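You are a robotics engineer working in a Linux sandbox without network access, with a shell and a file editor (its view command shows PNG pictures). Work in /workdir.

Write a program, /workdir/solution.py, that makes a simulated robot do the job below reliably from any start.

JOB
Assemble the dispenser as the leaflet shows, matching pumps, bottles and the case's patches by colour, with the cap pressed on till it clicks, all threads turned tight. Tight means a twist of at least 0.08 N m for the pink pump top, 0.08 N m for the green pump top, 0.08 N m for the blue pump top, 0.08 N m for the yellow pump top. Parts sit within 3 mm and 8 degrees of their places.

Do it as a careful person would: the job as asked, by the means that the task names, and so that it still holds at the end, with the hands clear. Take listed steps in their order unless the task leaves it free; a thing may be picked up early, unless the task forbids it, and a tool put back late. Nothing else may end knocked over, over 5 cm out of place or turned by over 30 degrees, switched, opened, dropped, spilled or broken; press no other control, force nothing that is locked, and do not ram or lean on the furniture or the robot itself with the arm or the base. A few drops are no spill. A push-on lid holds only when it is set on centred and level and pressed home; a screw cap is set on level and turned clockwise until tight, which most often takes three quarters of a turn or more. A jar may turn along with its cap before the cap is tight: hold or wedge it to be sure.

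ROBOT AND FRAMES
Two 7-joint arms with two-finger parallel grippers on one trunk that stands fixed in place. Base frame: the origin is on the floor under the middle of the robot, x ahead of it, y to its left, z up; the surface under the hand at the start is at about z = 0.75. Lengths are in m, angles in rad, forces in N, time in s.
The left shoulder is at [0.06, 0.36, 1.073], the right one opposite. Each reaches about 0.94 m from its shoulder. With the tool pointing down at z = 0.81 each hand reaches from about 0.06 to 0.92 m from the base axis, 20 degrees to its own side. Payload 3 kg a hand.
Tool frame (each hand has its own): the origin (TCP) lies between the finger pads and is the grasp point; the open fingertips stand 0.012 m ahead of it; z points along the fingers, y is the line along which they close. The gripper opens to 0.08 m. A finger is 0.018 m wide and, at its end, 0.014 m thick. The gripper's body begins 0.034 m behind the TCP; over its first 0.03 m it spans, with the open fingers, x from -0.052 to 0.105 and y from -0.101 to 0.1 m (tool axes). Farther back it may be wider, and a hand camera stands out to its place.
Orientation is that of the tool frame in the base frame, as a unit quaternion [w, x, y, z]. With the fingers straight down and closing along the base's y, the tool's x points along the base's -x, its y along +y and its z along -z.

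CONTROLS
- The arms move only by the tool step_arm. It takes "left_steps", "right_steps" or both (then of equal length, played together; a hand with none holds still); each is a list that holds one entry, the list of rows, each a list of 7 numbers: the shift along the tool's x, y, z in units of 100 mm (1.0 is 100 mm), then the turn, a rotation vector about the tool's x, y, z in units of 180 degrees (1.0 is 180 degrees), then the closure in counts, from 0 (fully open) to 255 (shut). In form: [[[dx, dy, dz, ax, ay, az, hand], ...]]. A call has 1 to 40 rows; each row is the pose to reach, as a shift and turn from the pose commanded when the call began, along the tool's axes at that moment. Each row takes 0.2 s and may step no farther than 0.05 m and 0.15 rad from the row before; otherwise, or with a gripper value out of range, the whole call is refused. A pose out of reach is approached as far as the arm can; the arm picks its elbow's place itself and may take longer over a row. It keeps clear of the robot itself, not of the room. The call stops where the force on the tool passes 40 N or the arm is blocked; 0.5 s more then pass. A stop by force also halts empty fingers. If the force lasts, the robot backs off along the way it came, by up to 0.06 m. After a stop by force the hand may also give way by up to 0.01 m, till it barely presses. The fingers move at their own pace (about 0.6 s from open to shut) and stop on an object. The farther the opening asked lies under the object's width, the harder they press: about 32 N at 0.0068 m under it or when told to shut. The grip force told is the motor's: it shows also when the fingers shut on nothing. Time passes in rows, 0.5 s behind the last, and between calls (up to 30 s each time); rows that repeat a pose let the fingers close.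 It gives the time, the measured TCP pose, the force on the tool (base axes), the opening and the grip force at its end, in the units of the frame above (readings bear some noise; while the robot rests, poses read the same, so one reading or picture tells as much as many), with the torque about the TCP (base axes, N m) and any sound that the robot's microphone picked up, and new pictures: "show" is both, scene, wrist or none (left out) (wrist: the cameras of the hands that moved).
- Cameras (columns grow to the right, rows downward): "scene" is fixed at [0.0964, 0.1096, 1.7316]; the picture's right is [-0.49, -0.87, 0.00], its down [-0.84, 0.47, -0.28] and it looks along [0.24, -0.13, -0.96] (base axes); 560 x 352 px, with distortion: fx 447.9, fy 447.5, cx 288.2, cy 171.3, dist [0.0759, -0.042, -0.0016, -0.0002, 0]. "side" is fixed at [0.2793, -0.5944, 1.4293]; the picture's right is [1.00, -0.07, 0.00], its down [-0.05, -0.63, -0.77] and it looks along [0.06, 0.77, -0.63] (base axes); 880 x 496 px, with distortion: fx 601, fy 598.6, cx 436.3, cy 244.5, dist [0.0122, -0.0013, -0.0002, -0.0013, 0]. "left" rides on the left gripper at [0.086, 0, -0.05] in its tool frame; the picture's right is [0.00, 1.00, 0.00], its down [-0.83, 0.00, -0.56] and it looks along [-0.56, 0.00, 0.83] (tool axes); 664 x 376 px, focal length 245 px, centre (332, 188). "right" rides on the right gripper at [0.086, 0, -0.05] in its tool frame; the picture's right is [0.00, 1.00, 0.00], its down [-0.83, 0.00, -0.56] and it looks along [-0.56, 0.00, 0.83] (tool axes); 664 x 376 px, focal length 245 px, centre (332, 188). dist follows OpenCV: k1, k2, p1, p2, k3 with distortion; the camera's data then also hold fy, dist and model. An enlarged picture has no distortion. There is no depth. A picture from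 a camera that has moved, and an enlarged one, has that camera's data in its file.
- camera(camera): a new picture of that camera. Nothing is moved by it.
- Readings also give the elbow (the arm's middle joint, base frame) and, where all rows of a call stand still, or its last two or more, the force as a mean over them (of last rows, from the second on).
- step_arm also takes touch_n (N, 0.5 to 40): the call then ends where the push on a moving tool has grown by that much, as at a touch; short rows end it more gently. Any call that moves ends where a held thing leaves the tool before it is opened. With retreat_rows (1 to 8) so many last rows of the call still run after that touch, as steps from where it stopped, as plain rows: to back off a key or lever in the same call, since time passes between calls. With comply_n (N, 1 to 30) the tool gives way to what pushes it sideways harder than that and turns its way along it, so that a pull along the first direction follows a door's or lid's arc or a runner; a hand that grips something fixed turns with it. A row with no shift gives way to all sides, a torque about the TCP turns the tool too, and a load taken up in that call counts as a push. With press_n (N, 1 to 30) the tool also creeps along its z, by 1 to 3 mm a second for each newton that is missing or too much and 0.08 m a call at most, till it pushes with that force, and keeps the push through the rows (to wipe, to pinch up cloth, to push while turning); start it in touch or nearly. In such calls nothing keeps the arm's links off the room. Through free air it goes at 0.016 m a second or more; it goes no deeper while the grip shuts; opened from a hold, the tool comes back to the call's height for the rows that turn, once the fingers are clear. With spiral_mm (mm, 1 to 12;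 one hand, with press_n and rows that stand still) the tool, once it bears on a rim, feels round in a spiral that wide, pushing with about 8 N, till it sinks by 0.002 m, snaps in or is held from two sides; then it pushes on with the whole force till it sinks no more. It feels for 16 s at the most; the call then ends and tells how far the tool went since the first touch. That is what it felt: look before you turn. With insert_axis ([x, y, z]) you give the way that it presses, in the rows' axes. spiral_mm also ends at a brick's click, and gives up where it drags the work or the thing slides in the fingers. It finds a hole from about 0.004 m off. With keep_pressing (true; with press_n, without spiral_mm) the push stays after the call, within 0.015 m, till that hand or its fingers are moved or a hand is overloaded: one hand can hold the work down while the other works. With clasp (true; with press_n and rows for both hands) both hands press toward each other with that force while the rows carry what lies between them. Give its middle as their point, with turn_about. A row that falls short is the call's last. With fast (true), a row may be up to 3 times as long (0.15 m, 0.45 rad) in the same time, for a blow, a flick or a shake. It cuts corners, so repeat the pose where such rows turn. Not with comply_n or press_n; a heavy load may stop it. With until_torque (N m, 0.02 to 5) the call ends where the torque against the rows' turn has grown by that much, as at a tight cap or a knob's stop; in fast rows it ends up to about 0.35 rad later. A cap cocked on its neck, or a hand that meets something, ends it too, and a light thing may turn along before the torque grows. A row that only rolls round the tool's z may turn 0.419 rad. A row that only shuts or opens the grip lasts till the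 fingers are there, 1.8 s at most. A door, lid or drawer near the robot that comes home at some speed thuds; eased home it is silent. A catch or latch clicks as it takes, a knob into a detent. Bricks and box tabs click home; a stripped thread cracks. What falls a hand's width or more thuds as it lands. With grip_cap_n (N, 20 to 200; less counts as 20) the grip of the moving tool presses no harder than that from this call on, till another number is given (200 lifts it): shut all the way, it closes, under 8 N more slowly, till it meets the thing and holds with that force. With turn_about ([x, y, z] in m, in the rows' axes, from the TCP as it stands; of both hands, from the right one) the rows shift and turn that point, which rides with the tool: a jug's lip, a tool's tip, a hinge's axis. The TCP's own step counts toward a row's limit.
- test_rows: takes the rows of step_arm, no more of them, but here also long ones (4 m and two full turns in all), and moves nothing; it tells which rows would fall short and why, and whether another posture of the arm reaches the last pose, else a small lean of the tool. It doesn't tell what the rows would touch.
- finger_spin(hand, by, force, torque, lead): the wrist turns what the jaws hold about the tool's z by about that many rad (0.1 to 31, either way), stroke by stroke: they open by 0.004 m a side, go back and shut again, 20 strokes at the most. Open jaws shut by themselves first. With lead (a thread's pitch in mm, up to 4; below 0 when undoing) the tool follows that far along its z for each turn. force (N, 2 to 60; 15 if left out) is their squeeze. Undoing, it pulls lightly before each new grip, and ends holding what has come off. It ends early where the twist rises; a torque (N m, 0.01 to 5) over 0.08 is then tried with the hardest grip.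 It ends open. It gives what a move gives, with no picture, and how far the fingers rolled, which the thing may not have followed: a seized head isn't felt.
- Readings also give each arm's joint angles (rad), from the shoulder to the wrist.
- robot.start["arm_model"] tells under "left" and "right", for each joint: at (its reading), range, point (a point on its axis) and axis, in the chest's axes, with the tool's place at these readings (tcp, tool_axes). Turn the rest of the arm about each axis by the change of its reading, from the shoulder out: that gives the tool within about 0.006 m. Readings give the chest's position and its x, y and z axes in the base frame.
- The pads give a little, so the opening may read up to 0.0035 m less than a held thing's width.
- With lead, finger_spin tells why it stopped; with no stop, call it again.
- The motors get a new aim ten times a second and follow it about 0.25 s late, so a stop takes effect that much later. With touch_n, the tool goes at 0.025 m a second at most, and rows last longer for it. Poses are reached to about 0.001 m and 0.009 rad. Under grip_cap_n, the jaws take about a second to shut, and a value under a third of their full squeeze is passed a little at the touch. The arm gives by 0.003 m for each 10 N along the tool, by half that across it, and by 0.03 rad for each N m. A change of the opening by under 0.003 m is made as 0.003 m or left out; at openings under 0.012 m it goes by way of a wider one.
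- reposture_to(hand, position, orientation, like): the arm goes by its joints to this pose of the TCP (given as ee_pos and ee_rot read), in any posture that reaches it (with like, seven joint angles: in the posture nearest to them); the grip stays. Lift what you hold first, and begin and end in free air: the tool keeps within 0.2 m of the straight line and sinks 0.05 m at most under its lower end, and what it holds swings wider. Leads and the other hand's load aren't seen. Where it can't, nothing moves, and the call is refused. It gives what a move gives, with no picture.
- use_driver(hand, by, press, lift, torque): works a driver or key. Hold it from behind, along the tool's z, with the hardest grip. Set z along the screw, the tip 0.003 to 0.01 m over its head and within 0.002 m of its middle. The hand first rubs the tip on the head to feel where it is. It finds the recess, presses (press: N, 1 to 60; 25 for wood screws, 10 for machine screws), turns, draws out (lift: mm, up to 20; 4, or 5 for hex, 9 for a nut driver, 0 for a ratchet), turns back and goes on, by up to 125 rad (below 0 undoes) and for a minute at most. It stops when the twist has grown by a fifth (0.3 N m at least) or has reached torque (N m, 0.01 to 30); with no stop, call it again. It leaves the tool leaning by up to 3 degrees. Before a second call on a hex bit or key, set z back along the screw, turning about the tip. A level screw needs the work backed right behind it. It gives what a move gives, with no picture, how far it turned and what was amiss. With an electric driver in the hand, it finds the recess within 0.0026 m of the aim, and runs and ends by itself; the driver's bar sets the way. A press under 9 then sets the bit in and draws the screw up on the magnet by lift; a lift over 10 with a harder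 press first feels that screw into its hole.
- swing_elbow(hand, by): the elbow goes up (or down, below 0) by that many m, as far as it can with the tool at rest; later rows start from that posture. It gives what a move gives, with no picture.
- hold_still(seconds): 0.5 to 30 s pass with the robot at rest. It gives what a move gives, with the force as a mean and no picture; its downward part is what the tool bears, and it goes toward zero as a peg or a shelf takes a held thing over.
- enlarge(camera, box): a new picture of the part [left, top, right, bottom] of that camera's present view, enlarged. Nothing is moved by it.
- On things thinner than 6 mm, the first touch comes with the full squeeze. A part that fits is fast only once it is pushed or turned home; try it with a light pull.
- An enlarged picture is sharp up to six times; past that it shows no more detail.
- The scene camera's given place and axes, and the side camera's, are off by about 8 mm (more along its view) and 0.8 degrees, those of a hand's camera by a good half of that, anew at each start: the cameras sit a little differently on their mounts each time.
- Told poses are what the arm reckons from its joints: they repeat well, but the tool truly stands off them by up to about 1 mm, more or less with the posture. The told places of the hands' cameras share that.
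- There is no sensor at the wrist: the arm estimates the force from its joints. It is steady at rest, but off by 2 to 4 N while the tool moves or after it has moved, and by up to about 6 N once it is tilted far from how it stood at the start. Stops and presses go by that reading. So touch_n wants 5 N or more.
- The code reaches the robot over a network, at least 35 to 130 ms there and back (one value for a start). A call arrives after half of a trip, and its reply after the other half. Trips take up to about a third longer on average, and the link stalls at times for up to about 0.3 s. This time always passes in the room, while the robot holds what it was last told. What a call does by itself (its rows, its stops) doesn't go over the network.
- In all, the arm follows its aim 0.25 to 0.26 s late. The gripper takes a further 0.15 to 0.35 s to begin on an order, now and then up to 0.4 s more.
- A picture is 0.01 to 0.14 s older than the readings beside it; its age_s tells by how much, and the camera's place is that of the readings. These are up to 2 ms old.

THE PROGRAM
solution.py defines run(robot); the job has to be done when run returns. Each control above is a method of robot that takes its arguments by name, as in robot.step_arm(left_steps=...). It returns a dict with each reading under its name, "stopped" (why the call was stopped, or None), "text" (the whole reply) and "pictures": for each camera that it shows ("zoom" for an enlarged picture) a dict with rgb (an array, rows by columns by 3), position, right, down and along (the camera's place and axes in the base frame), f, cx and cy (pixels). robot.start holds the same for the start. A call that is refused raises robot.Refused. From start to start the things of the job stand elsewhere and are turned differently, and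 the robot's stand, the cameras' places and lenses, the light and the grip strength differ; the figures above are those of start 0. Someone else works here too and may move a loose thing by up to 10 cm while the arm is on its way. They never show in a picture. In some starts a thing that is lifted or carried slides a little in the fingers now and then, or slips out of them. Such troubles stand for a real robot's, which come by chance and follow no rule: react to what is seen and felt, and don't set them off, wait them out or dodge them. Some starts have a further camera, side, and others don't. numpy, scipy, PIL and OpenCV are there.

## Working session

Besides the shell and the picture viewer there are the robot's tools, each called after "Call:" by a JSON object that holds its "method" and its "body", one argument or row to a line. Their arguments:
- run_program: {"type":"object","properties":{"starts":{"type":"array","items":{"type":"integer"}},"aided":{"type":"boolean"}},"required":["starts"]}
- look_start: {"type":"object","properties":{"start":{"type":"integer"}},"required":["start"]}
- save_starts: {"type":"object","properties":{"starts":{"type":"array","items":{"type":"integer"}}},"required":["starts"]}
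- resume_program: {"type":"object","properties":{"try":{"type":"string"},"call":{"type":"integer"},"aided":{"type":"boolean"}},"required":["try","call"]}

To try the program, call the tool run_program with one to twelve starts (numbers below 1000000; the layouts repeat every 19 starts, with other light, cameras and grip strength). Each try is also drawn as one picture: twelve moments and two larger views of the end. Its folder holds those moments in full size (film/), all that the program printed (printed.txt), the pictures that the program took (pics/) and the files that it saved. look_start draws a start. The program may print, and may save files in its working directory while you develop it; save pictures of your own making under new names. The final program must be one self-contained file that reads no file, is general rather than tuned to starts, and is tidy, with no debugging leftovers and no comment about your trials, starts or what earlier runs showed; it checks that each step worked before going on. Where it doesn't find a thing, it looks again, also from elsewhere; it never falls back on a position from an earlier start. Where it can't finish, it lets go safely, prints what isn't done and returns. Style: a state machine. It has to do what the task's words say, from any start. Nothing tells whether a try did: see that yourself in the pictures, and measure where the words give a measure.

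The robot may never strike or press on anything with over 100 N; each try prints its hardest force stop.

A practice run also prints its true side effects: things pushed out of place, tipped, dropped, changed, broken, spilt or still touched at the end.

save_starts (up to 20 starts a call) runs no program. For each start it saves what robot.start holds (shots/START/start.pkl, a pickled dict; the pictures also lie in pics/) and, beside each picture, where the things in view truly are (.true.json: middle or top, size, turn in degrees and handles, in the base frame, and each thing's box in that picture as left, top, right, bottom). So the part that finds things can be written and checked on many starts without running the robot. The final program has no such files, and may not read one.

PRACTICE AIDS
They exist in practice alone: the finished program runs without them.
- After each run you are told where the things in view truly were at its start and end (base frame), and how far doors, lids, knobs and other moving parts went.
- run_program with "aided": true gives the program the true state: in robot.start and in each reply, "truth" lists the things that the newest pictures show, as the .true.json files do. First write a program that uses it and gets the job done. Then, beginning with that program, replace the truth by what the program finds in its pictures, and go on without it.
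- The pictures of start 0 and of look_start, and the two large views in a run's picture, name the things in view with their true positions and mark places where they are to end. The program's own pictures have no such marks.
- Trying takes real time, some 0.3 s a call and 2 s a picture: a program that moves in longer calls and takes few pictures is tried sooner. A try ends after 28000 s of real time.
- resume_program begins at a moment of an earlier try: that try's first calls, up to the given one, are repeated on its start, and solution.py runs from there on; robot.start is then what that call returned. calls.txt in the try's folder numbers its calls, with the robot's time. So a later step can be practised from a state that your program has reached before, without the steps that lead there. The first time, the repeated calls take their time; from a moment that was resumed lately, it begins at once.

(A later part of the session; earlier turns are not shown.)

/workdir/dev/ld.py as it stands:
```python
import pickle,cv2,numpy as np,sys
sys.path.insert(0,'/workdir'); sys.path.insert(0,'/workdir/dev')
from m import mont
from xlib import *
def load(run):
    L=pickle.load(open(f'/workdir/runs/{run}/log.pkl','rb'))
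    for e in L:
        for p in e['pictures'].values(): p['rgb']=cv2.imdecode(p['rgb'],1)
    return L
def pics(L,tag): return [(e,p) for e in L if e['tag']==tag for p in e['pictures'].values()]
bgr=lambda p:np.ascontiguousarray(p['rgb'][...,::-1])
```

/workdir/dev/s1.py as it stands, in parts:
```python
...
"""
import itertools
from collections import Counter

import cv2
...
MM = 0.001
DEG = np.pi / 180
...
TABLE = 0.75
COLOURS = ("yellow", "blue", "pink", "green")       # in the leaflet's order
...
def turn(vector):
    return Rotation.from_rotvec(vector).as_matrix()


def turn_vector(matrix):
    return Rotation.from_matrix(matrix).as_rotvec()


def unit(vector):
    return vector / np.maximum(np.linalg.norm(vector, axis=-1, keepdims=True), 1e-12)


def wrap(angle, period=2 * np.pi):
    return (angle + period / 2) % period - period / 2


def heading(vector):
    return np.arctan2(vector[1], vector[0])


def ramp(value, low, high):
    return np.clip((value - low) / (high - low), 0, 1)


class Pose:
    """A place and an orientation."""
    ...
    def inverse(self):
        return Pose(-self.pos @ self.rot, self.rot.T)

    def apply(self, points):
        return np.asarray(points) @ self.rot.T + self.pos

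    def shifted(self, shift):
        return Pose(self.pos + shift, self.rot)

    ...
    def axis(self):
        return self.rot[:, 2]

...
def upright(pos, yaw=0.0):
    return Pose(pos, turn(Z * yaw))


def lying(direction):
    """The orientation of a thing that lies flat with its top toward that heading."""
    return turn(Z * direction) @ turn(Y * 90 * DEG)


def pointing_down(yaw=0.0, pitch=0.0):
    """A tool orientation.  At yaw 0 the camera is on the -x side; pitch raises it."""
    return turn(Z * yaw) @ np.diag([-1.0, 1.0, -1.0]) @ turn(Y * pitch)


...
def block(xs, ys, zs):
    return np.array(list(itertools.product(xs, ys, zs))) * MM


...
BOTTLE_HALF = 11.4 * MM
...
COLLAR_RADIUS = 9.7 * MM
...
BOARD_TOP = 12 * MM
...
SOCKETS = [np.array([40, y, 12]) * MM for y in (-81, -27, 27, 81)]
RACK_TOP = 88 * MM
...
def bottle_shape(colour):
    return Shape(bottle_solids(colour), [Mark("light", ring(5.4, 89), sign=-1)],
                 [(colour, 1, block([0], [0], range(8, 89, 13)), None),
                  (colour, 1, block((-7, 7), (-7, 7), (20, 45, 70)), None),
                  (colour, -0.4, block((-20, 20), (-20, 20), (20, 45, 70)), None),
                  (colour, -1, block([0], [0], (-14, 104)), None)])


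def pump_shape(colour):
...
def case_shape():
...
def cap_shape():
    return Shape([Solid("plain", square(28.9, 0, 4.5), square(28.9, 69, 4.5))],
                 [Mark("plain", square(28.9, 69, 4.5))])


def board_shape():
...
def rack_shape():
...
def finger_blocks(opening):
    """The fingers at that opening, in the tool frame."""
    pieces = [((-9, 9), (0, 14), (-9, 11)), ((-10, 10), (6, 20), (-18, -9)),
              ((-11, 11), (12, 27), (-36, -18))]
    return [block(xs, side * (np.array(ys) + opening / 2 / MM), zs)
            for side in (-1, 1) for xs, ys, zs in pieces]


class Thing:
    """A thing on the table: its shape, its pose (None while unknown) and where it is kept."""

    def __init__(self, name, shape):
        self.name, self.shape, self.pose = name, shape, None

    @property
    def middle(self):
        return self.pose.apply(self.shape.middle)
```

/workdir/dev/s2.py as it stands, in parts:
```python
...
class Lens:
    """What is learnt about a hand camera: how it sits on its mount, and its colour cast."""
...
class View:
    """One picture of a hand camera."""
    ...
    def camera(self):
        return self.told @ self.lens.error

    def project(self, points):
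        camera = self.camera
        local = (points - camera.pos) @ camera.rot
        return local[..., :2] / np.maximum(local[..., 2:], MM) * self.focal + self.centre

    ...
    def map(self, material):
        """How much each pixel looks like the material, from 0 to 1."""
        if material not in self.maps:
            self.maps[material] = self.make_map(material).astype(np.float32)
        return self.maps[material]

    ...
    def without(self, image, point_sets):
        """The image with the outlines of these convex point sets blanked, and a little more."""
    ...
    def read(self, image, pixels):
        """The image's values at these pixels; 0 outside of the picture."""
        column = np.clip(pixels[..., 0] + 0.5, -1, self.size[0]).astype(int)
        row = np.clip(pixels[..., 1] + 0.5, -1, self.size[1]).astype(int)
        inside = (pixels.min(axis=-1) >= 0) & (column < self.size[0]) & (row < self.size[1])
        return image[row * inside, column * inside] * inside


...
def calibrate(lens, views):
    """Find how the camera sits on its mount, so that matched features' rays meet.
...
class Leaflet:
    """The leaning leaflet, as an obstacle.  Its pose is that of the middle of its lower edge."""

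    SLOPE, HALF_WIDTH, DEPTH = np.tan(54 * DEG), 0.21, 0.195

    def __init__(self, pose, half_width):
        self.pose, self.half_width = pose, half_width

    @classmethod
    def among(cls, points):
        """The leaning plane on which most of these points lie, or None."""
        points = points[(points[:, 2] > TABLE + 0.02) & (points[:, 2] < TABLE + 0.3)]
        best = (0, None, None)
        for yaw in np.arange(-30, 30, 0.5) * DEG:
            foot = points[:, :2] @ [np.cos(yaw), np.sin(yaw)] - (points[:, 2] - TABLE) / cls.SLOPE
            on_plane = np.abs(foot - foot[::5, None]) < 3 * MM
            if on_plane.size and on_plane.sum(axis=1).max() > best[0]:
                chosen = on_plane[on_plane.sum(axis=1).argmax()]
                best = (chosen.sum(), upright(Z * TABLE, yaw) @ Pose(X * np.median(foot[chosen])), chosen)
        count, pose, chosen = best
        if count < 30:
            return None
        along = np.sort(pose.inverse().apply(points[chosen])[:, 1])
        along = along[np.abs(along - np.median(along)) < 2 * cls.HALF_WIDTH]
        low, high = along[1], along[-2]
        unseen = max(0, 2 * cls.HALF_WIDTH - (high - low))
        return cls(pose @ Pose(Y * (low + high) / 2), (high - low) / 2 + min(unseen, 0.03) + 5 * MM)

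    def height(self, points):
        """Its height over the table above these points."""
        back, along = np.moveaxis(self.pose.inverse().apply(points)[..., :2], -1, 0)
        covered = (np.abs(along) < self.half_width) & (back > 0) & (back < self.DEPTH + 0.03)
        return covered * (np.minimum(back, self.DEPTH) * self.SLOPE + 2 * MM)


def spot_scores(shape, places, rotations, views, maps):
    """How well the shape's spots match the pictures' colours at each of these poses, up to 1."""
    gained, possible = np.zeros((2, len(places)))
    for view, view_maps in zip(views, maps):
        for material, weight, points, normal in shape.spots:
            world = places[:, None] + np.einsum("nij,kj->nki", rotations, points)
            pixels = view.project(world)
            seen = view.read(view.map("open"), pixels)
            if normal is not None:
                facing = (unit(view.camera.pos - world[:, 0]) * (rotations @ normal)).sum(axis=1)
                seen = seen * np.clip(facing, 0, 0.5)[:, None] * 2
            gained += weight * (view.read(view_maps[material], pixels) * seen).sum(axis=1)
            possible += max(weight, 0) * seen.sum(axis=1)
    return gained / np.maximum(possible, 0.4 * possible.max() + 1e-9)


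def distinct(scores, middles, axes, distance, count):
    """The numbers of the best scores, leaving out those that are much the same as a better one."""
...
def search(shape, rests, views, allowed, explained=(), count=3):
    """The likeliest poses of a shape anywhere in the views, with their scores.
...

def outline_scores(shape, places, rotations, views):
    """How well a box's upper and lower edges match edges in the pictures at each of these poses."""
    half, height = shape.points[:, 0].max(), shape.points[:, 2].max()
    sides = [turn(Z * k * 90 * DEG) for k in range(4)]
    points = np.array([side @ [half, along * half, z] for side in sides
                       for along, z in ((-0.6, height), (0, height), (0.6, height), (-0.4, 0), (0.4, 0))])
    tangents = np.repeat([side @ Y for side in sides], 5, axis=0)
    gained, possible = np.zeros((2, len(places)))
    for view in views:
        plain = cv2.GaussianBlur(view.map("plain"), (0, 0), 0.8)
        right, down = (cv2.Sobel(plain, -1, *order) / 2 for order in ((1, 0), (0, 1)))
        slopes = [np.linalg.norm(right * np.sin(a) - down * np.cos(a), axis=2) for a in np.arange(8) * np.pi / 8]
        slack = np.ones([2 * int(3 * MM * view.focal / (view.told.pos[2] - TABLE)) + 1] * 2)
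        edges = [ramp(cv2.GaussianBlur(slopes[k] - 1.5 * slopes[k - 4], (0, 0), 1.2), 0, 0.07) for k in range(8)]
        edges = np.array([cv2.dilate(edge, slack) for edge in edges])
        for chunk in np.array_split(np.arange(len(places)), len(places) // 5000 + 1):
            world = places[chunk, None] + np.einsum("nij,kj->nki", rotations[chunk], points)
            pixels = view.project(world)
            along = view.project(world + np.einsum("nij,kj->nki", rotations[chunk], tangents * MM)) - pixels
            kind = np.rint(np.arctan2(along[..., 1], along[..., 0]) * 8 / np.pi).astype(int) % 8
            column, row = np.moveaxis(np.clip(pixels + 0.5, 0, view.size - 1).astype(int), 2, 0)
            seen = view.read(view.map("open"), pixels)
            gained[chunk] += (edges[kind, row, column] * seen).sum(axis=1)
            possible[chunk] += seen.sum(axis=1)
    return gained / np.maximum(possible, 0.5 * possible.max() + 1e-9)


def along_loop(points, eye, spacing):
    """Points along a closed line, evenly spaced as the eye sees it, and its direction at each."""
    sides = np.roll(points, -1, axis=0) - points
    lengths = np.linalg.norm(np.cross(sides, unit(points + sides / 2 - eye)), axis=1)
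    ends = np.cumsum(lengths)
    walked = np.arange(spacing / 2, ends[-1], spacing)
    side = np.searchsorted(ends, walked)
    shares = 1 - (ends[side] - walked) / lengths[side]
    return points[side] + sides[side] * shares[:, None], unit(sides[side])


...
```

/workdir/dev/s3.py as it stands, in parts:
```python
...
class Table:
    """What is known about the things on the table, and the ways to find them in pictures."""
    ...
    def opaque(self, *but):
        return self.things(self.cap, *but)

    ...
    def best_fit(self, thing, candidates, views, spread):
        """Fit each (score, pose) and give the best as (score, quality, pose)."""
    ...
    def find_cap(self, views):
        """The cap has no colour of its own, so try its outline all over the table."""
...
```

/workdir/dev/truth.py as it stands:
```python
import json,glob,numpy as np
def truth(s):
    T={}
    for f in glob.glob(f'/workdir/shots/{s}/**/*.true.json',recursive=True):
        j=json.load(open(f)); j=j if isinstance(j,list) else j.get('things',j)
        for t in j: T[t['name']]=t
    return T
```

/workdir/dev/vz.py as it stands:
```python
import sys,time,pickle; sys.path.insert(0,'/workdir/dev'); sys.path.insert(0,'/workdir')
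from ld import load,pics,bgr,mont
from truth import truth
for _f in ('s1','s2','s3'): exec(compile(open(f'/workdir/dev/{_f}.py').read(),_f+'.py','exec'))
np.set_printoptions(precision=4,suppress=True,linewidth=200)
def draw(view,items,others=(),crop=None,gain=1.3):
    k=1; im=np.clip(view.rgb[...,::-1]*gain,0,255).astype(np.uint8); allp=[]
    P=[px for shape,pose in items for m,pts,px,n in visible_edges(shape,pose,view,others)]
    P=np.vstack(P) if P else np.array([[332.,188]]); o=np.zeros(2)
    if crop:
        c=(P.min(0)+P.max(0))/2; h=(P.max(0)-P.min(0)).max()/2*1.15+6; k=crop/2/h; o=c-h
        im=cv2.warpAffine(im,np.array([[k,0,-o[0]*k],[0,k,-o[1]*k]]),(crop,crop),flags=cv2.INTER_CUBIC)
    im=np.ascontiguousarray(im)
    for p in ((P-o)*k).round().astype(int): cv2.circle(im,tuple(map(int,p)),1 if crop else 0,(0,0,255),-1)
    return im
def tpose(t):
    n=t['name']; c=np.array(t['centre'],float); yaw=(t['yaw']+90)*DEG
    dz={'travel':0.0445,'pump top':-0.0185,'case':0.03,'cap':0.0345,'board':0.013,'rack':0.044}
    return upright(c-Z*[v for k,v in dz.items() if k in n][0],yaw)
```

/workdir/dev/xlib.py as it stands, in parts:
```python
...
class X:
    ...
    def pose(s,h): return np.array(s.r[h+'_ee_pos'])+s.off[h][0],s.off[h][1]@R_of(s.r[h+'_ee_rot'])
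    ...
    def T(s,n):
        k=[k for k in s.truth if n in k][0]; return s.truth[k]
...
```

View /workdir/v1.png

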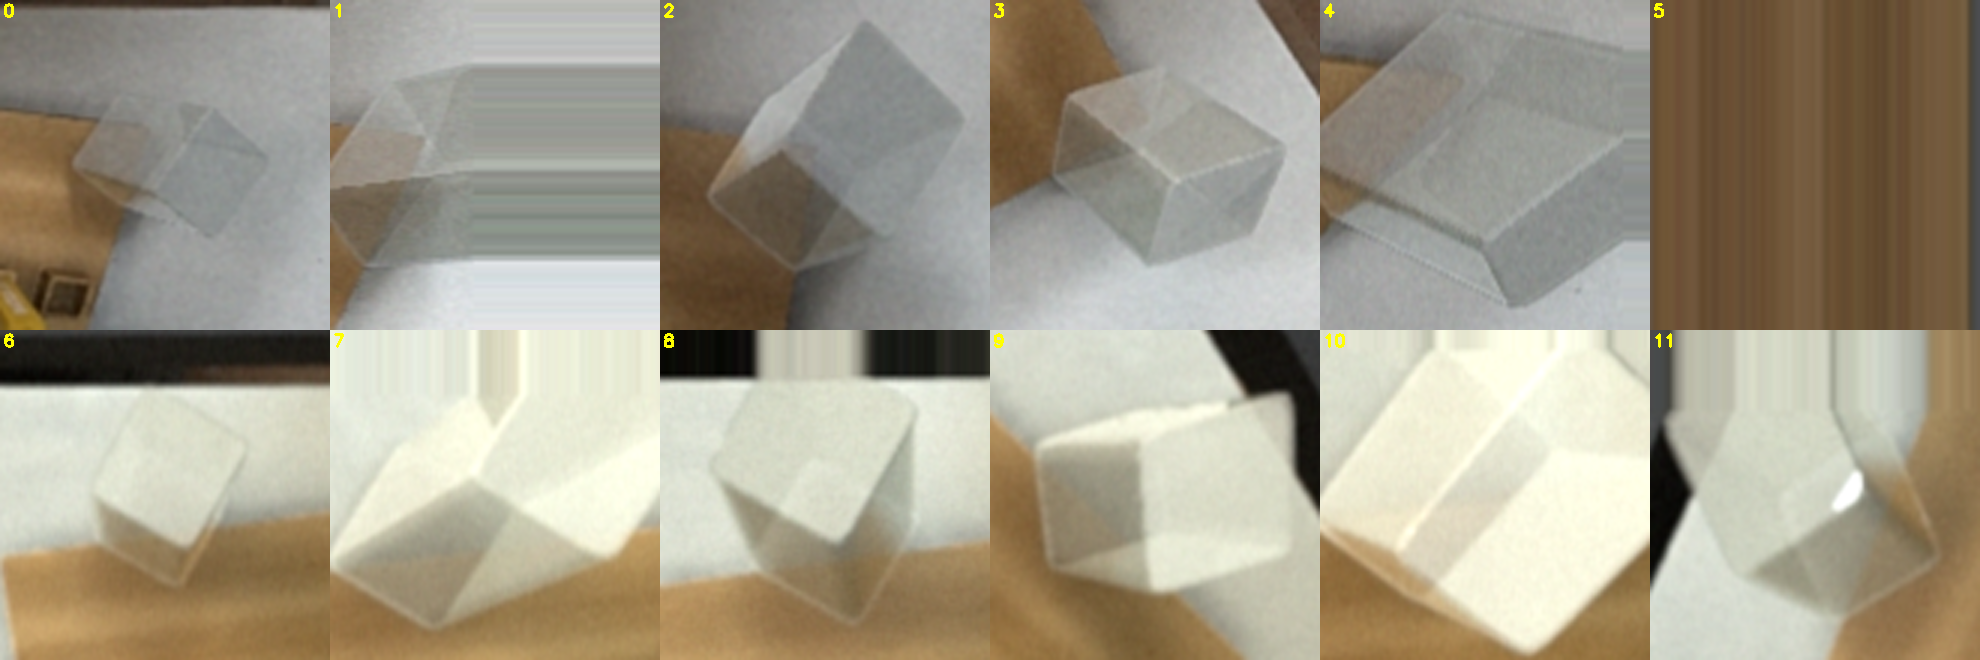

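```bash
cd /workdir; python - <<'E'
s=open('dev/s2.py').read()
s=s.replace("np.tan(54 * DEG), 0.21, 0.195","np.tan(60 * DEG), 0.21, 0.155")
a=s.index("        along = np.sort(pose"); b=s.index("    def height(")
s=s[:a]+'''        along = np.sort(pose.inverse().apply(points[chosen])[:, 1])
        within = np.searchsorted(along, along + 2 * cls.HALF_WIDTH - 0.01)
        first = (within - np.arange(len(along))).argmax()
        low, high = along[first], along[within[first] - 1]
        unseen = 2 * cls.HALF_WIDTH - (high - low)
        return cls(pose @ Pose(Y * (low + high) / 2), (high - low) / 2 + min(unseen, 0.03) + 5 * MM)

'''+s[b:]
s=s.replace("(back < self.DEPTH + 0.03)","(back < self.DEPTH + 0.05)").replace("< 3 * MM\n","< 2 * MM\n")
a=s.index("def outline_scores"); b=s.index("def along_loop")
s=s[:a]+'''def outline_scores(shape, places, rotations, views, explained):
    """How well a box's edges match edges in the pictures at each of these poses."""
    half, height = shape.points[:, 0].max(), shape.points[:, 2].max()
    one_side = [([half, along * half, z], Y) for along, z in
                ((-0.6, height), (0, height), (0.6, height), (-0.4, 0), (0.4, 0))]
    one_side += [([0.96 * half, 0.96 * half, share * height], Z) for share in (0.3, 0.7)]
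    points, tangents = np.vstack([np.array(one_side) @ turn(Z * k * 90 * DEG) for k in range(4)]).swapaxes(0, 1)
    solids = [thing.pose.apply(solid.points) for thing in explained for solid in thing.shape.solids]
    gained, possible = np.zeros((2, len(places)))
    for view in views:
        plain = cv2.GaussianBlur(view.map("plain"), (0, 0), 0.8)
        right, down = (cv2.Sobel(plain, -1, *order) / 2 for order in ((1, 0), (0, 1)))
        slopes = [np.linalg.norm(right * np.sin(a) - down * np.cos(a), axis=2) for a in np.arange(8) * np.pi / 8]
        slack = np.ones([2 * int(3 * MM * view.focal / (view.told.pos[2] - TABLE)) + 1] * 2)
        edges = [ramp(cv2.GaussianBlur(slopes[k] - 1.5 * slopes[k - 4], (0, 0), 1.2), 0, 0.05) for k in range(8)]
        edges = np.array([cv2.dilate(view.without(edge, solids), slack) for edge in edges])
        for chunk in np.array_split(np.arange(len(places)), len(places) // 4000 + 1):
            world = places[chunk, None] + points @ rotations[chunk].swapaxes(1, 2)
            pixels = view.project(world)
            along = view.project(world + tangents * MM @ rotations[chunk].swapaxes(1, 2)) - pixels
            kind = np.rint(np.arctan2(along[..., 1], along[..., 0]) * 8 / np.pi).astype(int) % 8
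            column, row = np.moveaxis(np.clip(pixels + 0.5, 0, view.size - 1).astype(int), 2, 0)
            seen = view.read(view.map("open"), pixels)
            gained[chunk] += (edges[kind, row, column] * seen).sum(axis=1)
            possible[chunk] += seen.sum(axis=1)
    return gained / np.maximum(possible, 0.5 * possible.max() + 1e-9)


'''+s[b:]
s=s.replace('''world = places[:, None] + np.einsum("nij,kj->nki", rotations, points)''','''world = places[:, None] + points @ rotations.swapaxes(1, 2)''')
open('dev/s2.py','w').write(s)
s=open('dev/s3.py').read()
s=s.replace("places, rotations, views)","places, rotations, views, self.opaque(self.board))")
open('dev/s3.py','w').write(s)
E
cat > t2.py <<'E'
from dev.vz import *
cal=pickle.load(open('cal009.pkl','rb'))
for s in map(int,sys.argv[1:]):
    L=load(f'009_start{s}'); T=truth(s); lens=Lens()
    for e in L:
        for t in e['truth'] or []: T[t['name']]=t
    V=lambda tag:[View(p,lens,0.08) for e,p in pics(L,tag)]
    ov=V('over'); full=ov+V('cal'); views=full+V('calz'); tb=Table(); pts=calibrate(lens,views); tb.leaflet=lf=Leaflet.among(pts); t=T['dispenser leaflet']
    g=upright(t['centre'],(t['yaw']+90)*DEG)@Pose(-X*0.0965); o='leaf %s %.0f hw %.0f'%(((lf.pose.pos-g.pos)[:2]/MM).round(),wrap(lf.pose.yaw-g.yaw)/DEG,lf.half_width/MM)
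    tb.board.pose=tpose(T['bottle board']); tb.rack.pose=tpose(T['pump rack']); tb.case.pose=tpose(T['dispenser case'])
    for c in COLOURS:
        tb.pumps[c].pose=tpose(T[c+' pump top'])
        if T[c+' travel bottle']['tilt']<45: tb.bottles[c].pose=tpose(T[c+' travel bottle'])
    def bf(thing,cands,views,spread):
        r=[Table.best_fit(tb,thing,[c],views,spread) for c in cands]
        print(s,o,' | '.join('%.2f %.2f d%.0f'%(a,b,np.linalg.norm(p.apply(thing.shape.middle)-T['dispenser cap']['centre'])/MM) for a,b,p in r))
    tb.best_fit=bf; tb.find_cap(full)
E
export OMP_NUM_THREADS=1 OPENBLAS_NUM_THREADS=1; (python t2.py 1 2 4 5 6 7 > o1.txt 2>&1 &  python t2.py 8 9 12 14 17 18 > o2.txt 2>&1; wait); cat o1.txt o2.txt
```

```text
1 leaf [-4.  7.] -0 hw 229 0.78 0.77 d1 | 0.56 0.37 d57 | 0.55 0.32 d85 | 0.54 0.37 d65 | 0.54 0.37 d17 | 0.53 0.32 d124
2 leaf [-3. 23.] 0 hw 225 0.85 0.83 d2 | 0.58 0.41 d62 | 0.57 0.48 d60 | 0.53 0.32 d60 | 0.53 0.33 d64 | 0.52 0.43 d117
4 leaf [-4. -5.] 0 hw 221 0.82 0.82 d1 | 0.57 0.40 d198 | 0.55 0.26 d63 | 0.52 0.34 d58 | 0.51 0.29 d177 | 0.50 0.26 d66
5 leaf [-4. -3.] 0 hw 226 0.91 0.76 d1 | 0.65 0.43 d60 | 0.58 0.35 d89 | 0.58 0.49 d54 | 0.57 0.36 d85 | 0.56 0.44 d58
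6 leaf [-2.  9.] 0 hw 222 0.81 0.87 d1 | 0.56 0.33 d57 | 0.55 0.29 d116 | 0.53 0.33 d57 | 0.51 0.31 d105 | 0.51 0.87 d1
7 leaf [-4.  2.] -0 hw 227 0.82 0.71 d1 | 0.50 0.50 d439 | 0.50 0.22 d105 | 0.49 0.24 d88 | 0.49 0.27 d90 | 0.49 0.41 d413
8 leaf [-3. 12.] 0 hw 225 0.87 0.76 d1 | 0.52 0.29 d124 | 0.51 0.49 d229 | 0.51 0.34 d69 | 0.51 0.31 d75 | 0.51 0.37 d58
9 leaf [-2.  3.] 0 hw 228 0.83 0.84 d2 | 0.54 0.40 d331 | 0.51 0.45 d115 | 0.51 0.41 d341 | 0.50 0.27 d73 | 0.49 0.30 d9
12 leaf [-3.  0.] 0 hw 228 0.59 0.49 d215 | 0.57 0.75 d2 | 0.56 0.50 d201 | 0.55 0.40 d185 | 0.54 0.38 d123 | 0.53 0.36 d130
14 leaf [-3.  0.] 0 hw 226 0.80 0.66 d2 | 0.55 0.43 d222 | 0.53 0.43 d231 | 0.53 0.40 d249 | 0.52 0.33 d341 | 0.51 0.41 d239
17 leaf [-5.  0.] 0 hw 228 0.87 0.81 d1 | 0.55 0.37 d283 | 0.53 0.40 d364 | 0.52 0.38 d255 | 0.52 0.37 d301 | 0.51 0.34 d250
18 leaf [ -4. -10.] 0 hw 220 0.83 0.79 d2 | 0.57 0.44 d105 | 0.54 0.38 d56 | 0.53 0.43 d59 | 0.52 0.45 d106 | 0.51 0.39 d97
```

```bash
cd /workdir
python - <<'E'
s=open('dev/s1.py').read()
a=s.index("class Thing:")
s=s[:a]+'''def surface_points(corners, spacing):
    """Points all over the faces of a block."""
    low, high = corners.min(axis=0), corners.max(axis=0)
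    counts = np.ceil((high - low) / spacing).astype(int) + 1
    points = np.array(list(itertools.product(*map(np.linspace, low, high, counts))))
    return points[((points == low) | (points == high)).any(axis=1)]


@functools.lru_cache(maxsize=None)
def finger_points(opening):
    return np.vstack([surface_points(corners, 4 * MM) for corners in finger_blocks(opening)])


HAND_POINTS = np.vstack([surface_points(block(xs, ys, zs), spacing * MM) for xs, ys, zs, spacing in [
    ((-24, 24), (-101, 101), (-60, -35), 10), ((-32, 32), (-104, 104), (-110, -60), 20),
    ((-52, -20), (-30, 30), (-85, -45), 12), ((66, 105), (-20, 20), (-75, -34), 10),
    ((20, 90), (-20, 20), (-110, -60), 20), ((-55, 55), (-55, 55), (-270, -110), 30)]])


class Thing:
    """A thing on the table.  Its pose is None while it is not known."""

    def __init__(self, name, shape, least_quality=0.5):
        self.name, self.shape, self.least_quality = name, shape, least_quality
        self.host, self.place = None, None

    def put(self, place, host=None):
        """Note its place: in the base frame, or in a host that it goes along with."""
        self.host, self.place = host, place

    @property
    def pose(self):
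        if self.host is None:
            return self.place
        return None if self.host.pose is None else self.host.pose @ self.place

    @property
    def middle(self):
        return self.pose.apply(self.shape.middle)

    @property
    def points(self):
        return self.pose.apply(self.shape.points)

    @property
    def stands(self):
        return self.pose.tilt < 25 * DEG
'''
s=s.replace("import itertools\nfrom collections import Counter\n","import functools\nimport itertools\nfrom collections import Counter, namedtuple\n")
s=s.replace("((-9, 9), (0, 14), (-9, 11))","((-9, 9), (0, 14), (-9, 11))")
open('dev/s1.py','w').write(s)
E
cat > dev/s3.py <<'E'


# --------------------------------------------------------------------------- the table

class Table:
    """What is known about the things on the table, and the ways to find them in pictures."""

    def __init__(self):
        self.leaflet = None
        self.bare = None
        self.board = Thing("board", board_shape(), 0.4)
        self.rack = Thing("rack", rack_shape(), 0.45)
        self.case = Thing("case", case_shape(), 0.42)
        self.cap = Thing("cap", cap_shape(), 0.57)
        self.bottles = {colour: Thing(colour + " bottle", bottle_shape(colour)) for colour in COLOURS}
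        self.pumps = {colour: Thing(colour + " pump", pump_shape(colour)) for colour in COLOURS}

    def all_things(self):
        return [self.board, self.rack, self.case, *self.bottles.values(), *self.pumps.values(), self.cap]

    def things(self, *but):
        """The things whose poses are known."""
        return [thing for thing in self.all_things() if thing.pose is not None and thing not in but]

    def opaque(self, *but):
        return self.things(self.cap, *but)

    def socket_of(self, thing):
        """The number of the board's socket that the thing stands in, or None."""
        if thing.pose is not None and thing.stands:
            gaps = np.linalg.norm(self.board.pose.apply(SOCKETS) - thing.pose.pos, axis=1)
            if gaps.min() < 6 * MM:
                return int(gaps.argmin())
        return None

    def allowed(self, middles):
        """Where a thing of the job may be: near the board and not inside of the leaflet."""
        near = np.linalg.norm(middles - (self.board.pose or Pose([0.5, 0, TABLE])).pos, axis=1) < 0.65
        return near if self.leaflet is None else near & (self.leaflet.height(middles) < 0.03)

    def rested(self, pose):
        """The pose at the exact height of what it stands on, if it stands on something known."""
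        gaps = TABLE + np.array([0, BOARD_TOP, RACK_TOP]) - pose.pos[2]
        gap = gaps[np.abs(gaps).argmin()]
        return pose.shifted(Z * gap) if pose.tilt < 6 * DEG and abs(gap) < 3 * MM else pose

    def spread(self, thing, pose, shift):
        """How far a guess may be off, given the shift along the table in mm."""
        if thing in (self.board, self.rack, self.case):
            return shift, shift, 0.7, 0, 0, shift * MM / thing.shape.radius / DEG
        if thing is self.cap:
            return shift, shift, 1.5, 3, 3, 1.5 * shift
        if pose.tilt > 25 * DEG:
            return shift, shift, 2, 4, 4, 2 * shift
        if thing in self.pumps.values():
            return shift, shift, 0.8, 1, 1, 0
        return shift, shift, 1, 2, 2, 3 * shift

    def measure(self, thing, guess, views, shift=3):
        """Fit a thing near a guess.  Returns its pose and the share of its edges found."""
        return fit(thing.shape, self.rested(guess), views, self.spread(thing, guess, shift),
                   self.opaque(thing), guess.apply(thing.shape.middle))

    def confirm(self, thing, views, shift=3):
        """Is the thing still about where it was?  If so, note its pose as it is now seen."""
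        pose, quality = self.measure(thing, thing.pose, views, shift)
        if quality >= thing.least_quality:
            thing.put(pose)
        return quality >= thing.least_quality

    def find(self, thing, views):
        """Search the views for a thing, and note its pose, or None."""
        thing.put(None)
        best, shift = 0, 8 if thing in (self.board, self.rack) else 4
        for score, guess in self.candidates(thing, views):
            pose, quality = self.measure(thing, guess, views, shift)
            if score > 0.4 and quality >= thing.least_quality and score + quality > best:
                best = score + quality
                thing.put(pose)

    def update(self, views):
        """Bring all that lies free on the table up to date."""
        free = [thing for thing in self.all_things() if thing.host is None]
        lost = [thing for thing in free if thing.pose is None or not self.confirm(thing, views)]
        for thing in lost:
            thing.put(None)
        for thing in lost:
            if thing is self.board or self.board.pose is not None:
                self.find(thing, views)
        if self.board.pose is not None:
            self.bare = BareTable(self, views)

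    def candidates(self, thing, views):
        """Likely poses of a thing, with their scores."""
        if thing is self.cap:
            return self.cap_candidates(views)
        ways = np.arange(0, 360, 15) * DEG
        floors = (TABLE, TABLE + BOARD_TOP)
        explained = self.opaque(self.board, self.rack)
        if thing in (self.board, self.rack):
            rests = [(TABLE, turn(Z * yaw)) for yaw in np.arange(-80, 81, 10) * DEG]
            explained = self.things(self.cap) if thing is self.rack else []
            explained = [other for other in explained if other is self.board]
        elif thing is self.case:
            rests = [(z, turn(Z * way)) for way in ways for z in (TABLE, *floors)]
        elif thing in self.pumps.values():
            rests = [(TABLE + RACK_TOP, (self.rack.pose or Pose()).rot)] * 16
            rests += [(z + COLLAR_RADIUS, lying(way)) for way in ways for z in floors]
        else:
            rests = [(z, np.eye(3)) for z in floors] * 6
            rests += [(z + BOTTLE_HALF, lying(way)) for way in ways for z in floors]
        found = search(thing.shape, rests, views, self.allowed, explained)
        if thing in self.bottles.values():
            found += [(score, pose @ upright((0, 0, 0), yaw * DEG))
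                      for score, pose in found[:1] if pose.tilt < 1 for yaw in (30, 60)]
        return found

    def cap_candidates(self, views):
        """The cap has no colour of its own, so its outline is tried all over the table."""
        board = self.board
        local = block(range(-220, 160, 5), range(-400, 300, 5), [0])
        local = local[self.allowed(board.pose.apply(local) + X * 0.05)]
        for thing in self.opaque(board):
            own = (thing.pose.inverse() @ board.pose).apply(local)
            nearest = np.clip(own, thing.shape.points.min(axis=0), thing.shape.points.max(axis=0))
            local = local[np.linalg.norm(own - nearest, axis=1) > 0.02]
        half = board.shape.points.max(axis=0)
        outward = (local - np.clip(local, -half, half)) @ board.pose.rot.T
        gap = np.linalg.norm(outward, axis=1, keepdims=True)
        slope = (gap < 0.04) * BOARD_TOP / (gap + 0.035)        # it leans where it overhangs the board
        places = np.tile(board.pose.apply(local) + Z * slope * 0.035, (9, 1))
        rotations = np.vstack([turn(np.cross(Z, unit(outward)) * slope) @ turn(Z * yaw)
                               for yaw in np.arange(0, 90, 10) * DEG])
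        wide = [view for view in views if view.focal < 1.5 * FOCAL]
        scores = outline_scores(self.cap.shape, places, rotations, wide, self.opaque(board))
        return [(scores[i], Pose(places[i], rotations[i]))
                for i in distinct(scores, places, rotations[:, :, 2], 0.015, 10)]


class BareTable:
    """A map, in 1 mm cells, of where the pictures show nothing but the table's top."""

    SIZE, COARSE = np.array([800, 1200]), 4

    def __init__(self, table, views):
        self.corner = table.board.pose.pos[:2] - [0.35, 0.7]
        cells = np.indices(self.SIZE // self.COARSE).transpose(1, 2, 0) * self.COARSE + self.COARSE / 2
        self.points = np.dstack([self.corner + cells * MM, np.full(cells.shape[:2], TABLE)])
        solids = [thing.pose.apply(solid.points) for thing in table.things() for solid in thing.shape.solids]
        votes = seen = 0
        for view in views:
            plain = cv2.GaussianBlur(view.map("plain"), (0, 0), 1.0)
            light = plain[..., 0]
            rough = np.hypot(cv2.Sobel(light, -1, 1, 0), cv2.Sobel(light, -1, 0, 1)) / 8
            even = (cv2.dilate(rough, np.ones((3, 3))) < 0.025) & (np.hypot(plain[..., 1], plain[..., 2]) < 0.12)
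            even &= light > np.percentile(light, 80) - 0.9
            pixels = view.project(self.points)
            in_sight = view.read(view.without(view.map("open"), solids), pixels)
            votes, seen = votes + in_sight * view.read(even, pixels), seen + in_sight
        bare = (votes > 0.6 * seen).astype(np.uint8)
        self.mask = np.kron(bare, np.ones((self.COARSE, self.COARSE), np.uint8))

    def cells(self, points):
        return np.clip(((points[..., :2] - self.corner) / MM).astype(int), 0, self.SIZE - 1)


class Relief:
    """The height of everything on the table, for keeping the hand and its load clear."""

    MARGINS = np.array([1.5, 3, 6, 12]) * MM
    UNKNOWN = 0.03                  # the height taken for whatever else lies on the table

    def __init__(self, table, without=None, wanted=None):
        self.bare, self.leaflet = table.bare, table.leaflet
        heights = np.where(self.bare.mask, 0, self.UNKNOWN).astype(np.float32)
        if wanted is not None:
            hull = self.outline(wanted.points)
            cv2.fillConvexPoly(heights, hull, 0)
            cv2.polylines(heights, [hull], True, 0, 70)
        pieces = [thing.pose.apply(solid.points) for thing in table.things(without) for solid in thing.shape.solids]
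        for points in sorted(pieces, key=lambda points: points[:, 2].max()):
            cv2.fillConvexPoly(heights, self.outline(points), float(points[:, 2].max() - TABLE))
        if self.leaflet is not None:
            sheet = np.kron(self.leaflet.height(self.bare.points), np.ones((self.bare.COARSE,) * 2))
            heights = np.maximum(heights, sheet.astype(np.float32))
        self.heights, self.grown, grown_by = heights, [], 0
        for margin in self.MARGINS:
            more = int(margin / MM) - grown_by
            heights = cv2.dilate(heights, cv2.getStructuringElement(cv2.MORPH_ELLIPSE, (2 * more + 1,) * 2))
            self.grown.append(heights + TABLE + margin)
            grown_by += more

    def outline(self, points):
        return cv2.convexHull(self.bare.cells(points)[:, ::-1].astype(np.int32))

    def lift(self, points, level=-1):
        """How far these points must rise to be clear by that level's margin."""
        row, column = self.bare.cells(points).T
        return (self.grown[level][row, column] - points[:, 2]).max()

    def level(self, points):
        """How many of the margins these points keep."""
        return sum(self.lift(points, level) <= 0 for level in range(len(self.MARGINS)))

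    def free_spots(self, radius, near, count):
        """Places on the bare table with that much room round them, the nearest first."""
        room = cv2.distanceTransform((self.heights == 0).astype(np.uint8), cv2.DIST_L2, 5)[::30, ::30]
        spots = np.argwhere(room * MM > radius) * 30 * MM + self.bare.corner
        spots = np.c_[spots, np.full(len(spots), TABLE)]
        return spots[np.argsort(np.linalg.norm(spots - near, axis=1))[:count]]
E
cat > dev/s4.py <<'E'


# ---------------------------------------------------------------------------- the arms

class Setback(Exception):
    """A step did not work out."""


class Arm:
    """One arm with its hand and camera."""

    OPEN = 0.08
    WRIST_REACH = 0.712
    ROLL_RANGE = 2.7                # either way from the middle of the wrist's range

    def __init__(self, robot, name):
        self.robot, self.name, self.lens = robot, name, Lens()
        side = 1 if name == "left" else -1
        self.shoulder = np.array([0.06, 0.36 * side, 1.073])
        self.roll_middle = -45 * DEG * side
        self.rest = Pose([0.36, 0.36 * side, 1.42], pointing_down())
        self.reading, self.correction, self.closure, self.heard = robot.start, Pose(), 0, []

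    def call(self, control, **arguments):
        reply = getattr(self.robot, control)(**arguments)
        if self.name + "_ee_pos" in reply:
            self.reading = reply
        if reply.get("heard"):
            self.heard.append(str(reply["heard"]))
        return reply

    @property
    def told(self):
        w, x, y, z = self.reading[self.name + "_ee_rot"]
        return Pose(self.reading[self.name + "_ee_pos"], Rotation.from_quat([x, y, z, w]).as_matrix())

    @property
    def pose(self):
        """The tool's pose, in agreement with the camera's place in the latest picture."""
        return self.told @ self.correction

    @property
    def opening(self):
        return self.reading[self.name + "_grip_width"]

    def yaw_range(self, pos):
        middle = heading(pos - self.shoulder) + self.roll_middle
        return middle - self.ROLL_RANGE, middle + self.ROLL_RANGE

    def yaw(self, pose):
        """The tool's yaw, counted on through the wrist's range."""
        middle = np.mean(self.yaw_range(pose.pos))
        return middle + wrap(heading(pose.rot[:, 1]) - 90 * DEG - middle)

    def wrist(self, pose):
        outward = unit((pose.pos - self.shoulder) * [1, 1, 0])
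        return pose.pos - 0.207 * pose.axis - 0.088 * unit(np.cross(np.cross(Z, outward), -pose.axis))

    def strain(self, pose):
        """A cost for how awkward the tool's pose is; infinite where it is out of reach."""
        low, high = self.yaw_range(pose.pos)
        reach = np.linalg.norm(self.wrist(pose) - self.shoulder)
        yaw = self.yaw(pose)
        if not (low < yaw < high and 0.24 < reach < self.WRIST_REACH
                and pose.axis[2] < -np.cos(54 * DEG) and abs(pose.rot[2, 1]) < 0.4):
            return np.inf
        sideways = abs(np.cross(Z, unit((pose.pos - self.shoulder) * [1, 1, 0])) @ pose.axis)
        return 40 * max(0, reach - 0.67) + 20 * max(0, 0.3 - reach) + 0.1 * abs(yaw) + sideways

    def path(self, start, end, step=0.04, angle=0.13):
        """Poses on the straight way to the end, turning the way round that the wrist can."""
        first, last = self.yaw(start), self.yaw(end)
        lean = turn(-Z * first) @ start.rot
        bend = turn_vector(turn(-Z * last) @ end.rot @ lean.T)
        count = np.ceil(max(np.linalg.norm(end.pos - start.pos) / step,
                            (abs(last - first) + np.linalg.norm(bend)) / angle, 1e-6))
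        return [Pose(start.pos + (end.pos - start.pos) * t,
                     turn(Z * (first + (last - first) * t)) @ turn(bend * t) @ lean)
                for t in np.arange(1, count + 1) / count]

    def rows(self, poses):
        here = self.pose.inverse()
        return [[*map(float, local.pos * 10), *map(float, turn_vector(local.rot) / np.pi), self.closure]
                for local in (here @ pose for pose in poses)]

    def play(self, rows, **options):
        return self.call("step_arm", **{self.name + "_steps": [rows]}, **options)["stopped"]

    def follow(self, poses, **options):
        """Go through the poses, one row each.  Returns why it stopped early, or None."""
        while poses:
            rows = list(itertools.takewhile(lambda row: np.linalg.norm(row[3:6]) < 0.9, self.rows(poses[:40])))
            stopped = self.play(rows, **options)
            if stopped:
                return stopped
            poses = poses[len(rows):]
        return None

    def go(self, *targets, step=0.04):
        """Move in straight lines through free air, pausing at each target."""
        poses = []
        for start, end in zip((self.pose, *targets), targets):
            poses += self.path(start, end, step) + [end]
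        stopped = self.follow(poses)
        if stopped:
            raise Setback(f"the {self.name} arm was stopped: {stopped}")
        if np.linalg.norm(self.pose.pos - targets[-1].pos) > 8 * MM:
            raise Setback(f"the {self.name} arm fell short")

    def settle(self, target, tolerance):
        """Go to the target and correct what remains across the table, as far as the arm can."""
        self.go(target, step=0.02)
        for _ in range(3):
            miss = self.pose.pos - target.pos
            if np.linalg.norm(miss[:2]) < tolerance:
                break
            self.go(target.shifted(0.3 * miss))

    def feel(self, target, force=6, step=4 * MM):
        """Move slowly till the target or a touch."""
        return self.follow(self.path(self.pose, target, step), touch_n=force)

    def reaches(self, *targets):
        """Would the arm get through these poses, from where it is?"""
        poses = []
        for start, end in zip((self.pose, *targets), targets):
            poses += self.path(start, end, 0.5, 1.2)
        reply = self.call("test_rows", **{self.name + "_steps": [self.rows(poses)]})
        return not reply.get(self.name + " hand would fall short")

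    def set_opening(self, opening):
        """Set the opening for the rows that follow."""
        self.closure = int(np.clip(round(255 * (1 - opening / self.OPEN)), 0, 255))

    def open_to(self, opening):
        self.set_opening(opening)
        self.play([[0, 0, 0, 0, 0, 0, self.closure]])

    def look(self, points=None):
        """A picture; given points, one enlarged as far as it still shows them all."""
        box = None
        if points is not None:
            local = (self.pose @ CAMERA @ self.lens.error).inverse().apply(points)
            pixels = np.clip(local[:, :2] / np.maximum(local[:, 2:], MM) * FOCAL + PICTURE_SIZE / 2, 0, PICTURE_SIZE)
            low, high = pixels.min(axis=0) - 10, pixels.max(axis=0) + 10
            half = PICTURE_SIZE / 2 * np.clip(((high - low) / PICTURE_SIZE).max(), 1 / 5, 1)
            middle = np.clip((low + high) / 2, half, PICTURE_SIZE - half)
            if half[0] < 0.45 * PICTURE_SIZE[0]:
                box = [int(round(value)) for value in (*(middle - half), *(middle + half))]
        if box is None:
            picture = self.call("camera", camera=self.name)["pictures"][self.name]
        else:
            picture = self.call("enlarge", camera=self.name, box=box)["pictures"]["zoom"]
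        view = View(picture, self.lens, self.opening)
        self.correction = self.told.inverse() @ view.tool
        return view

    @staticmethod
    def viewpoint(point, yaw, pitch, height):
        """The tool's pose, at that height, from which the camera looks straight at the point."""
        rot = pointing_down(yaw * DEG, pitch * DEG)
        along, offset = rot @ CAMERA.axis, rot @ CAMERA.pos
        return Pose(point + along * (height + offset[2] - point[2]) / along[2] - offset, rot)


# ---------------------------------------------------------------------- grasps and goals

Grasp = namedtuple("Grasp", "cost tool width opening")      # tool: its pose in the thing's frame


def grasp_at(height, yaw, pitch, width, opening, cost=0.0, aside=0.0):
    """A grasp on the thing's axis, or that far aside of it toward where the hand leans."""
    rot = pointing_down(yaw * DEG, pitch * DEG)
    lean = turn(Z * yaw * DEG) @ X * (1 if pitch > 0 else -1)
    return Grasp(cost, Pose(Z * height + lean * aside, rot), width, opening)


class Goal:
    """A place for a thing, in a host's frame or, with no host, in the base frame.

    entry: how far above that place the thing first meets the host.
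    looks: the heights above the place at which the hand stops to look and correct.
    slack: how far short of the place the thing may be let go."""

    def __init__(self, place, host=None, entry=0.0, looks=(), slack=4 * MM, cost=0.0):
        self.place, self.host, self.entry, self.looks, self.slack = place, host, entry, looks, slack
        self.cost = cost

    @property
    def pose(self):
        if self.host is None:
            return self.place
        pose = self.host.pose @ self.place
        return upright(pose.pos, pose.yaw)


class Planner:
    """Chooses a grasp and a goal for which the hand is clear and the arm at ease."""

    FINGER_COSTS = (np.inf, 1.5, 0.5, 0.1, 0)       # by the number of margins kept
    HAND_COSTS = (np.inf, np.inf, 2.5, 0.7, 0)

    def __init__(self, table, thing):
        self.thing = thing
        self.before = Relief(table, wanted=thing)
        self.after = Relief(table, without=thing)

    def cost(self, arm, tool, opening, relief):
        cost = arm.strain(tool)
        if cost < np.inf:
            cost += self.FINGER_COSTS[relief.level(tool.apply(finger_points(opening)))]
        if cost < np.inf:
            joint = arm.wrist(tool) + block((-60, 0, 60), (-60, 0, 60), [-60])
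            cost += self.HAND_COSTS[relief.level(np.vstack([tool.apply(HAND_POINTS), joint]))]
        return cost

    def goal_cost(self, arm, grasp, goal):
        tool = goal.pose @ grasp.tool
        cost = self.cost(arm, tool, release_opening(grasp), self.after)
        if cost < np.inf and goal.host is not None:
            eye, foot = tool.apply(CAMERA.pos), goal.pose.pos + Z * 5 * MM
            sight = eye + (foot - eye) * np.linspace(0, 0.8, 15)[:, None] + Z * goal.looks[-1]
            cost += 1.0 * (self.after.lift(sight, 0) > 0)
        return cost

    def choices(self, arm, grasps, goals, held=False):
        """The few best (cost, grasp, goal), the best first."""
        picks = [(grasp.cost + (0 if held else self.cost(arm, self.thing.pose @ grasp.tool, grasp.opening,
                                                         self.before)), grasp) for grasp in grasps]
        pairs = [(cost + goal.cost + arm.strain(goal.pose @ grasp.tool), cost, grasp, goal)
                 for cost, grasp in sorted(picks, key=lambda pick: pick[0])[:24] if cost < np.inf for goal in goals]
        best = []
        for least, cost, grasp, goal in sorted(pairs, key=lambda pair: pair[0]):
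            if least == np.inf or (len(best) == 8 and least > best[-1][0]):
                break
            cost += goal.cost + self.goal_cost(arm, grasp, goal)
            if cost < np.inf:
                best = sorted(best + [(cost, grasp, goal)], key=lambda choice: choice[0])[:8]
        return best


def release_opening(grasp):
    return min(round(grasp.width + 8 * MM, 3), Arm.OPEN)
E
cat > dev/e9.py <<'E'
def run(robot):
    L,R=Arm(robot,'left'),Arm(robot,'right')
    R.go(R.pose.shifted(Z*0.1),R.rest); print(R.pose.pos,R.reading['right_joint angles'],R.reading['right_elbow'])
    for p in ([0.36,-0.38,0.98],[0.9,-0.38,0.98]):
        poses=L.path(L.pose,Pose(p,pointing_down()),0.5,1.2)
        r=robot.test_rows(left_steps=[L.rows(poses)]); print({k:v for k,v in r.items() if 'text' in k or 'short' in k},list(r))
    L.go(Pose([0.36,0.1,1.15],pointing_down())); r=robot.camera(camera='left'); print([k for k in r])
    L.go(Pose([0.30,-0.3,1.0],pointing_down())); print(L.pose.pos)
    R.look(); robot.camera(camera='scene')
E
cat dev/s[1-4].py dev/e9.py > solution.py
```

```text
(no output)
```

Call:
{"method": "run_program", "body": {
  "starts": [15]
}}

```text
start 15: the program ran to its end; ended at 9 s after 8 calls; force stops 0; side effects: none; picture: runs/013_start15/film.png
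truly, at the start (base frame, m): dispenser case middle [0.392, -0.117, 0.78], turned -91.0 degrees; pink travel bottle middle [0.359, 0.031, 0.806], turned -107.0 degrees; green travel bottle middle [0.363, 0.153, 0.806], turned 2.0 degrees; blue travel bottle middle [0.343, -0.021, 0.806], turned -107.0 degrees; yellow travel bottle middle [0.402, 0.073, 0.806], turned 72.0 degrees; pink pump top middle [0.334, -0.272, 0.819], turned -77.0 degrees; green pump top middle [0.359, -0.377, 0.819], turned -77.0 degrees; blue pump top middle [0.321, -0.219, 0.819], turned -77.0 degrees; yellow pump top middle [0.346, -0.324, 0.819], turned -77.0 degrees; dispenser cap middle [0.262, 0.069, 0.796], turned -31.0 degrees; hand soap pump middle [0.726, -0.286, 0.937], slid to -0.0 (shut 0.0, open 0.013); hand soap bottle collar middle [0.734, -0.293, 0.836], turned -132.0 degrees; dispenser leaflet middle [0.562, -0.105, 0.883], turned -89.0 degrees; pump rack middle [0.34, -0.298, 0.794], turned -77.0 degrees; hand soap bottle middle [0.734, -0.293, 0.828], turned -132.0 degrees; round cap middle [0.733, -0.199, 0.829], turned -82.0 degrees
truly, at the end (base frame, m): dispenser case middle [0.392, -0.117, 0.78], turned -91.0 degrees; pink travel bottle middle [0.359, 0.031, 0.806], turned -107.0 degrees; green travel bottle middle [0.363, 0.153, 0.806], turned 2.0 degrees; blue travel bottle middle [0.343, -0.021, 0.806], turned -107.0 degrees; yellow travel bottle middle [0.402, 0.073, 0.806], turned 72.0 degrees; pink pump top middle [0.334, -0.272, 0.819], turned -77.0 degrees; green pump top middle [0.359, -0.377, 0.819], turned -77.0 degrees; blue pump top middle [0.321, -0.219, 0.819], turned -77.0 degrees; yellow pump top middle [0.346, -0.324, 0.819], turned -77.0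 degrees; dispenser cap middle [0.262, 0.069, 0.796], turned -31.0 degrees; pump rack middle [0.34, -0.298, 0.794], turned -77.0 degrees; dispenser leaflet middle [0.562, -0.105, 0.883], turned -89.0 degrees; right desk drawer middle [0.39, -0.103, 0.649], slid to 0.0 (shut 0.0, open 0.35); hand soap pump middle [0.726, -0.286, 0.937], slid to -0.0 (shut 0.0, open 0.013); bottle board middle [0.328, 0.068, 0.763], turned -107.0 degrees
truly, parts that move: hand soap pump slides from 0 (shut) to 13 (open) mm: -0 at the start, -0 to -0 on the way, -0 at the end; right desk drawer slides from 0 (shut) to 350 (open) mm: 0 at the start, 0 to 0 on the way, 0 at the end
[ 0.3593 -0.3595  1.4195] [-0.126, -0.562, 0.066, 1.679, 0.038, 2.023, -0.052] [-0.0379, -0.342, 1.3839]
{'text': 'every row is in reach'} ['stopped', 'text', 'every row is in reach', 'pictures']
{'text': 'left hand would fall short: row 1, 2 (row 1: the arm is stretched; short by 0.046 m and 0.0 rad; no clear posture reaches the last pose from here)', 'left hand would fall short': 'row 1, 2 (row 1: the arm is stretched; short by 0.046 m and 0.0 rad; no clear posture reaches the last pose from here)'} ['stopped', 'text', 'left hand would fall short', 'pictures']
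['stopped', 'text', 'taken', 'pictures']
[ 0.2992 -0.3004  1.0004]
```

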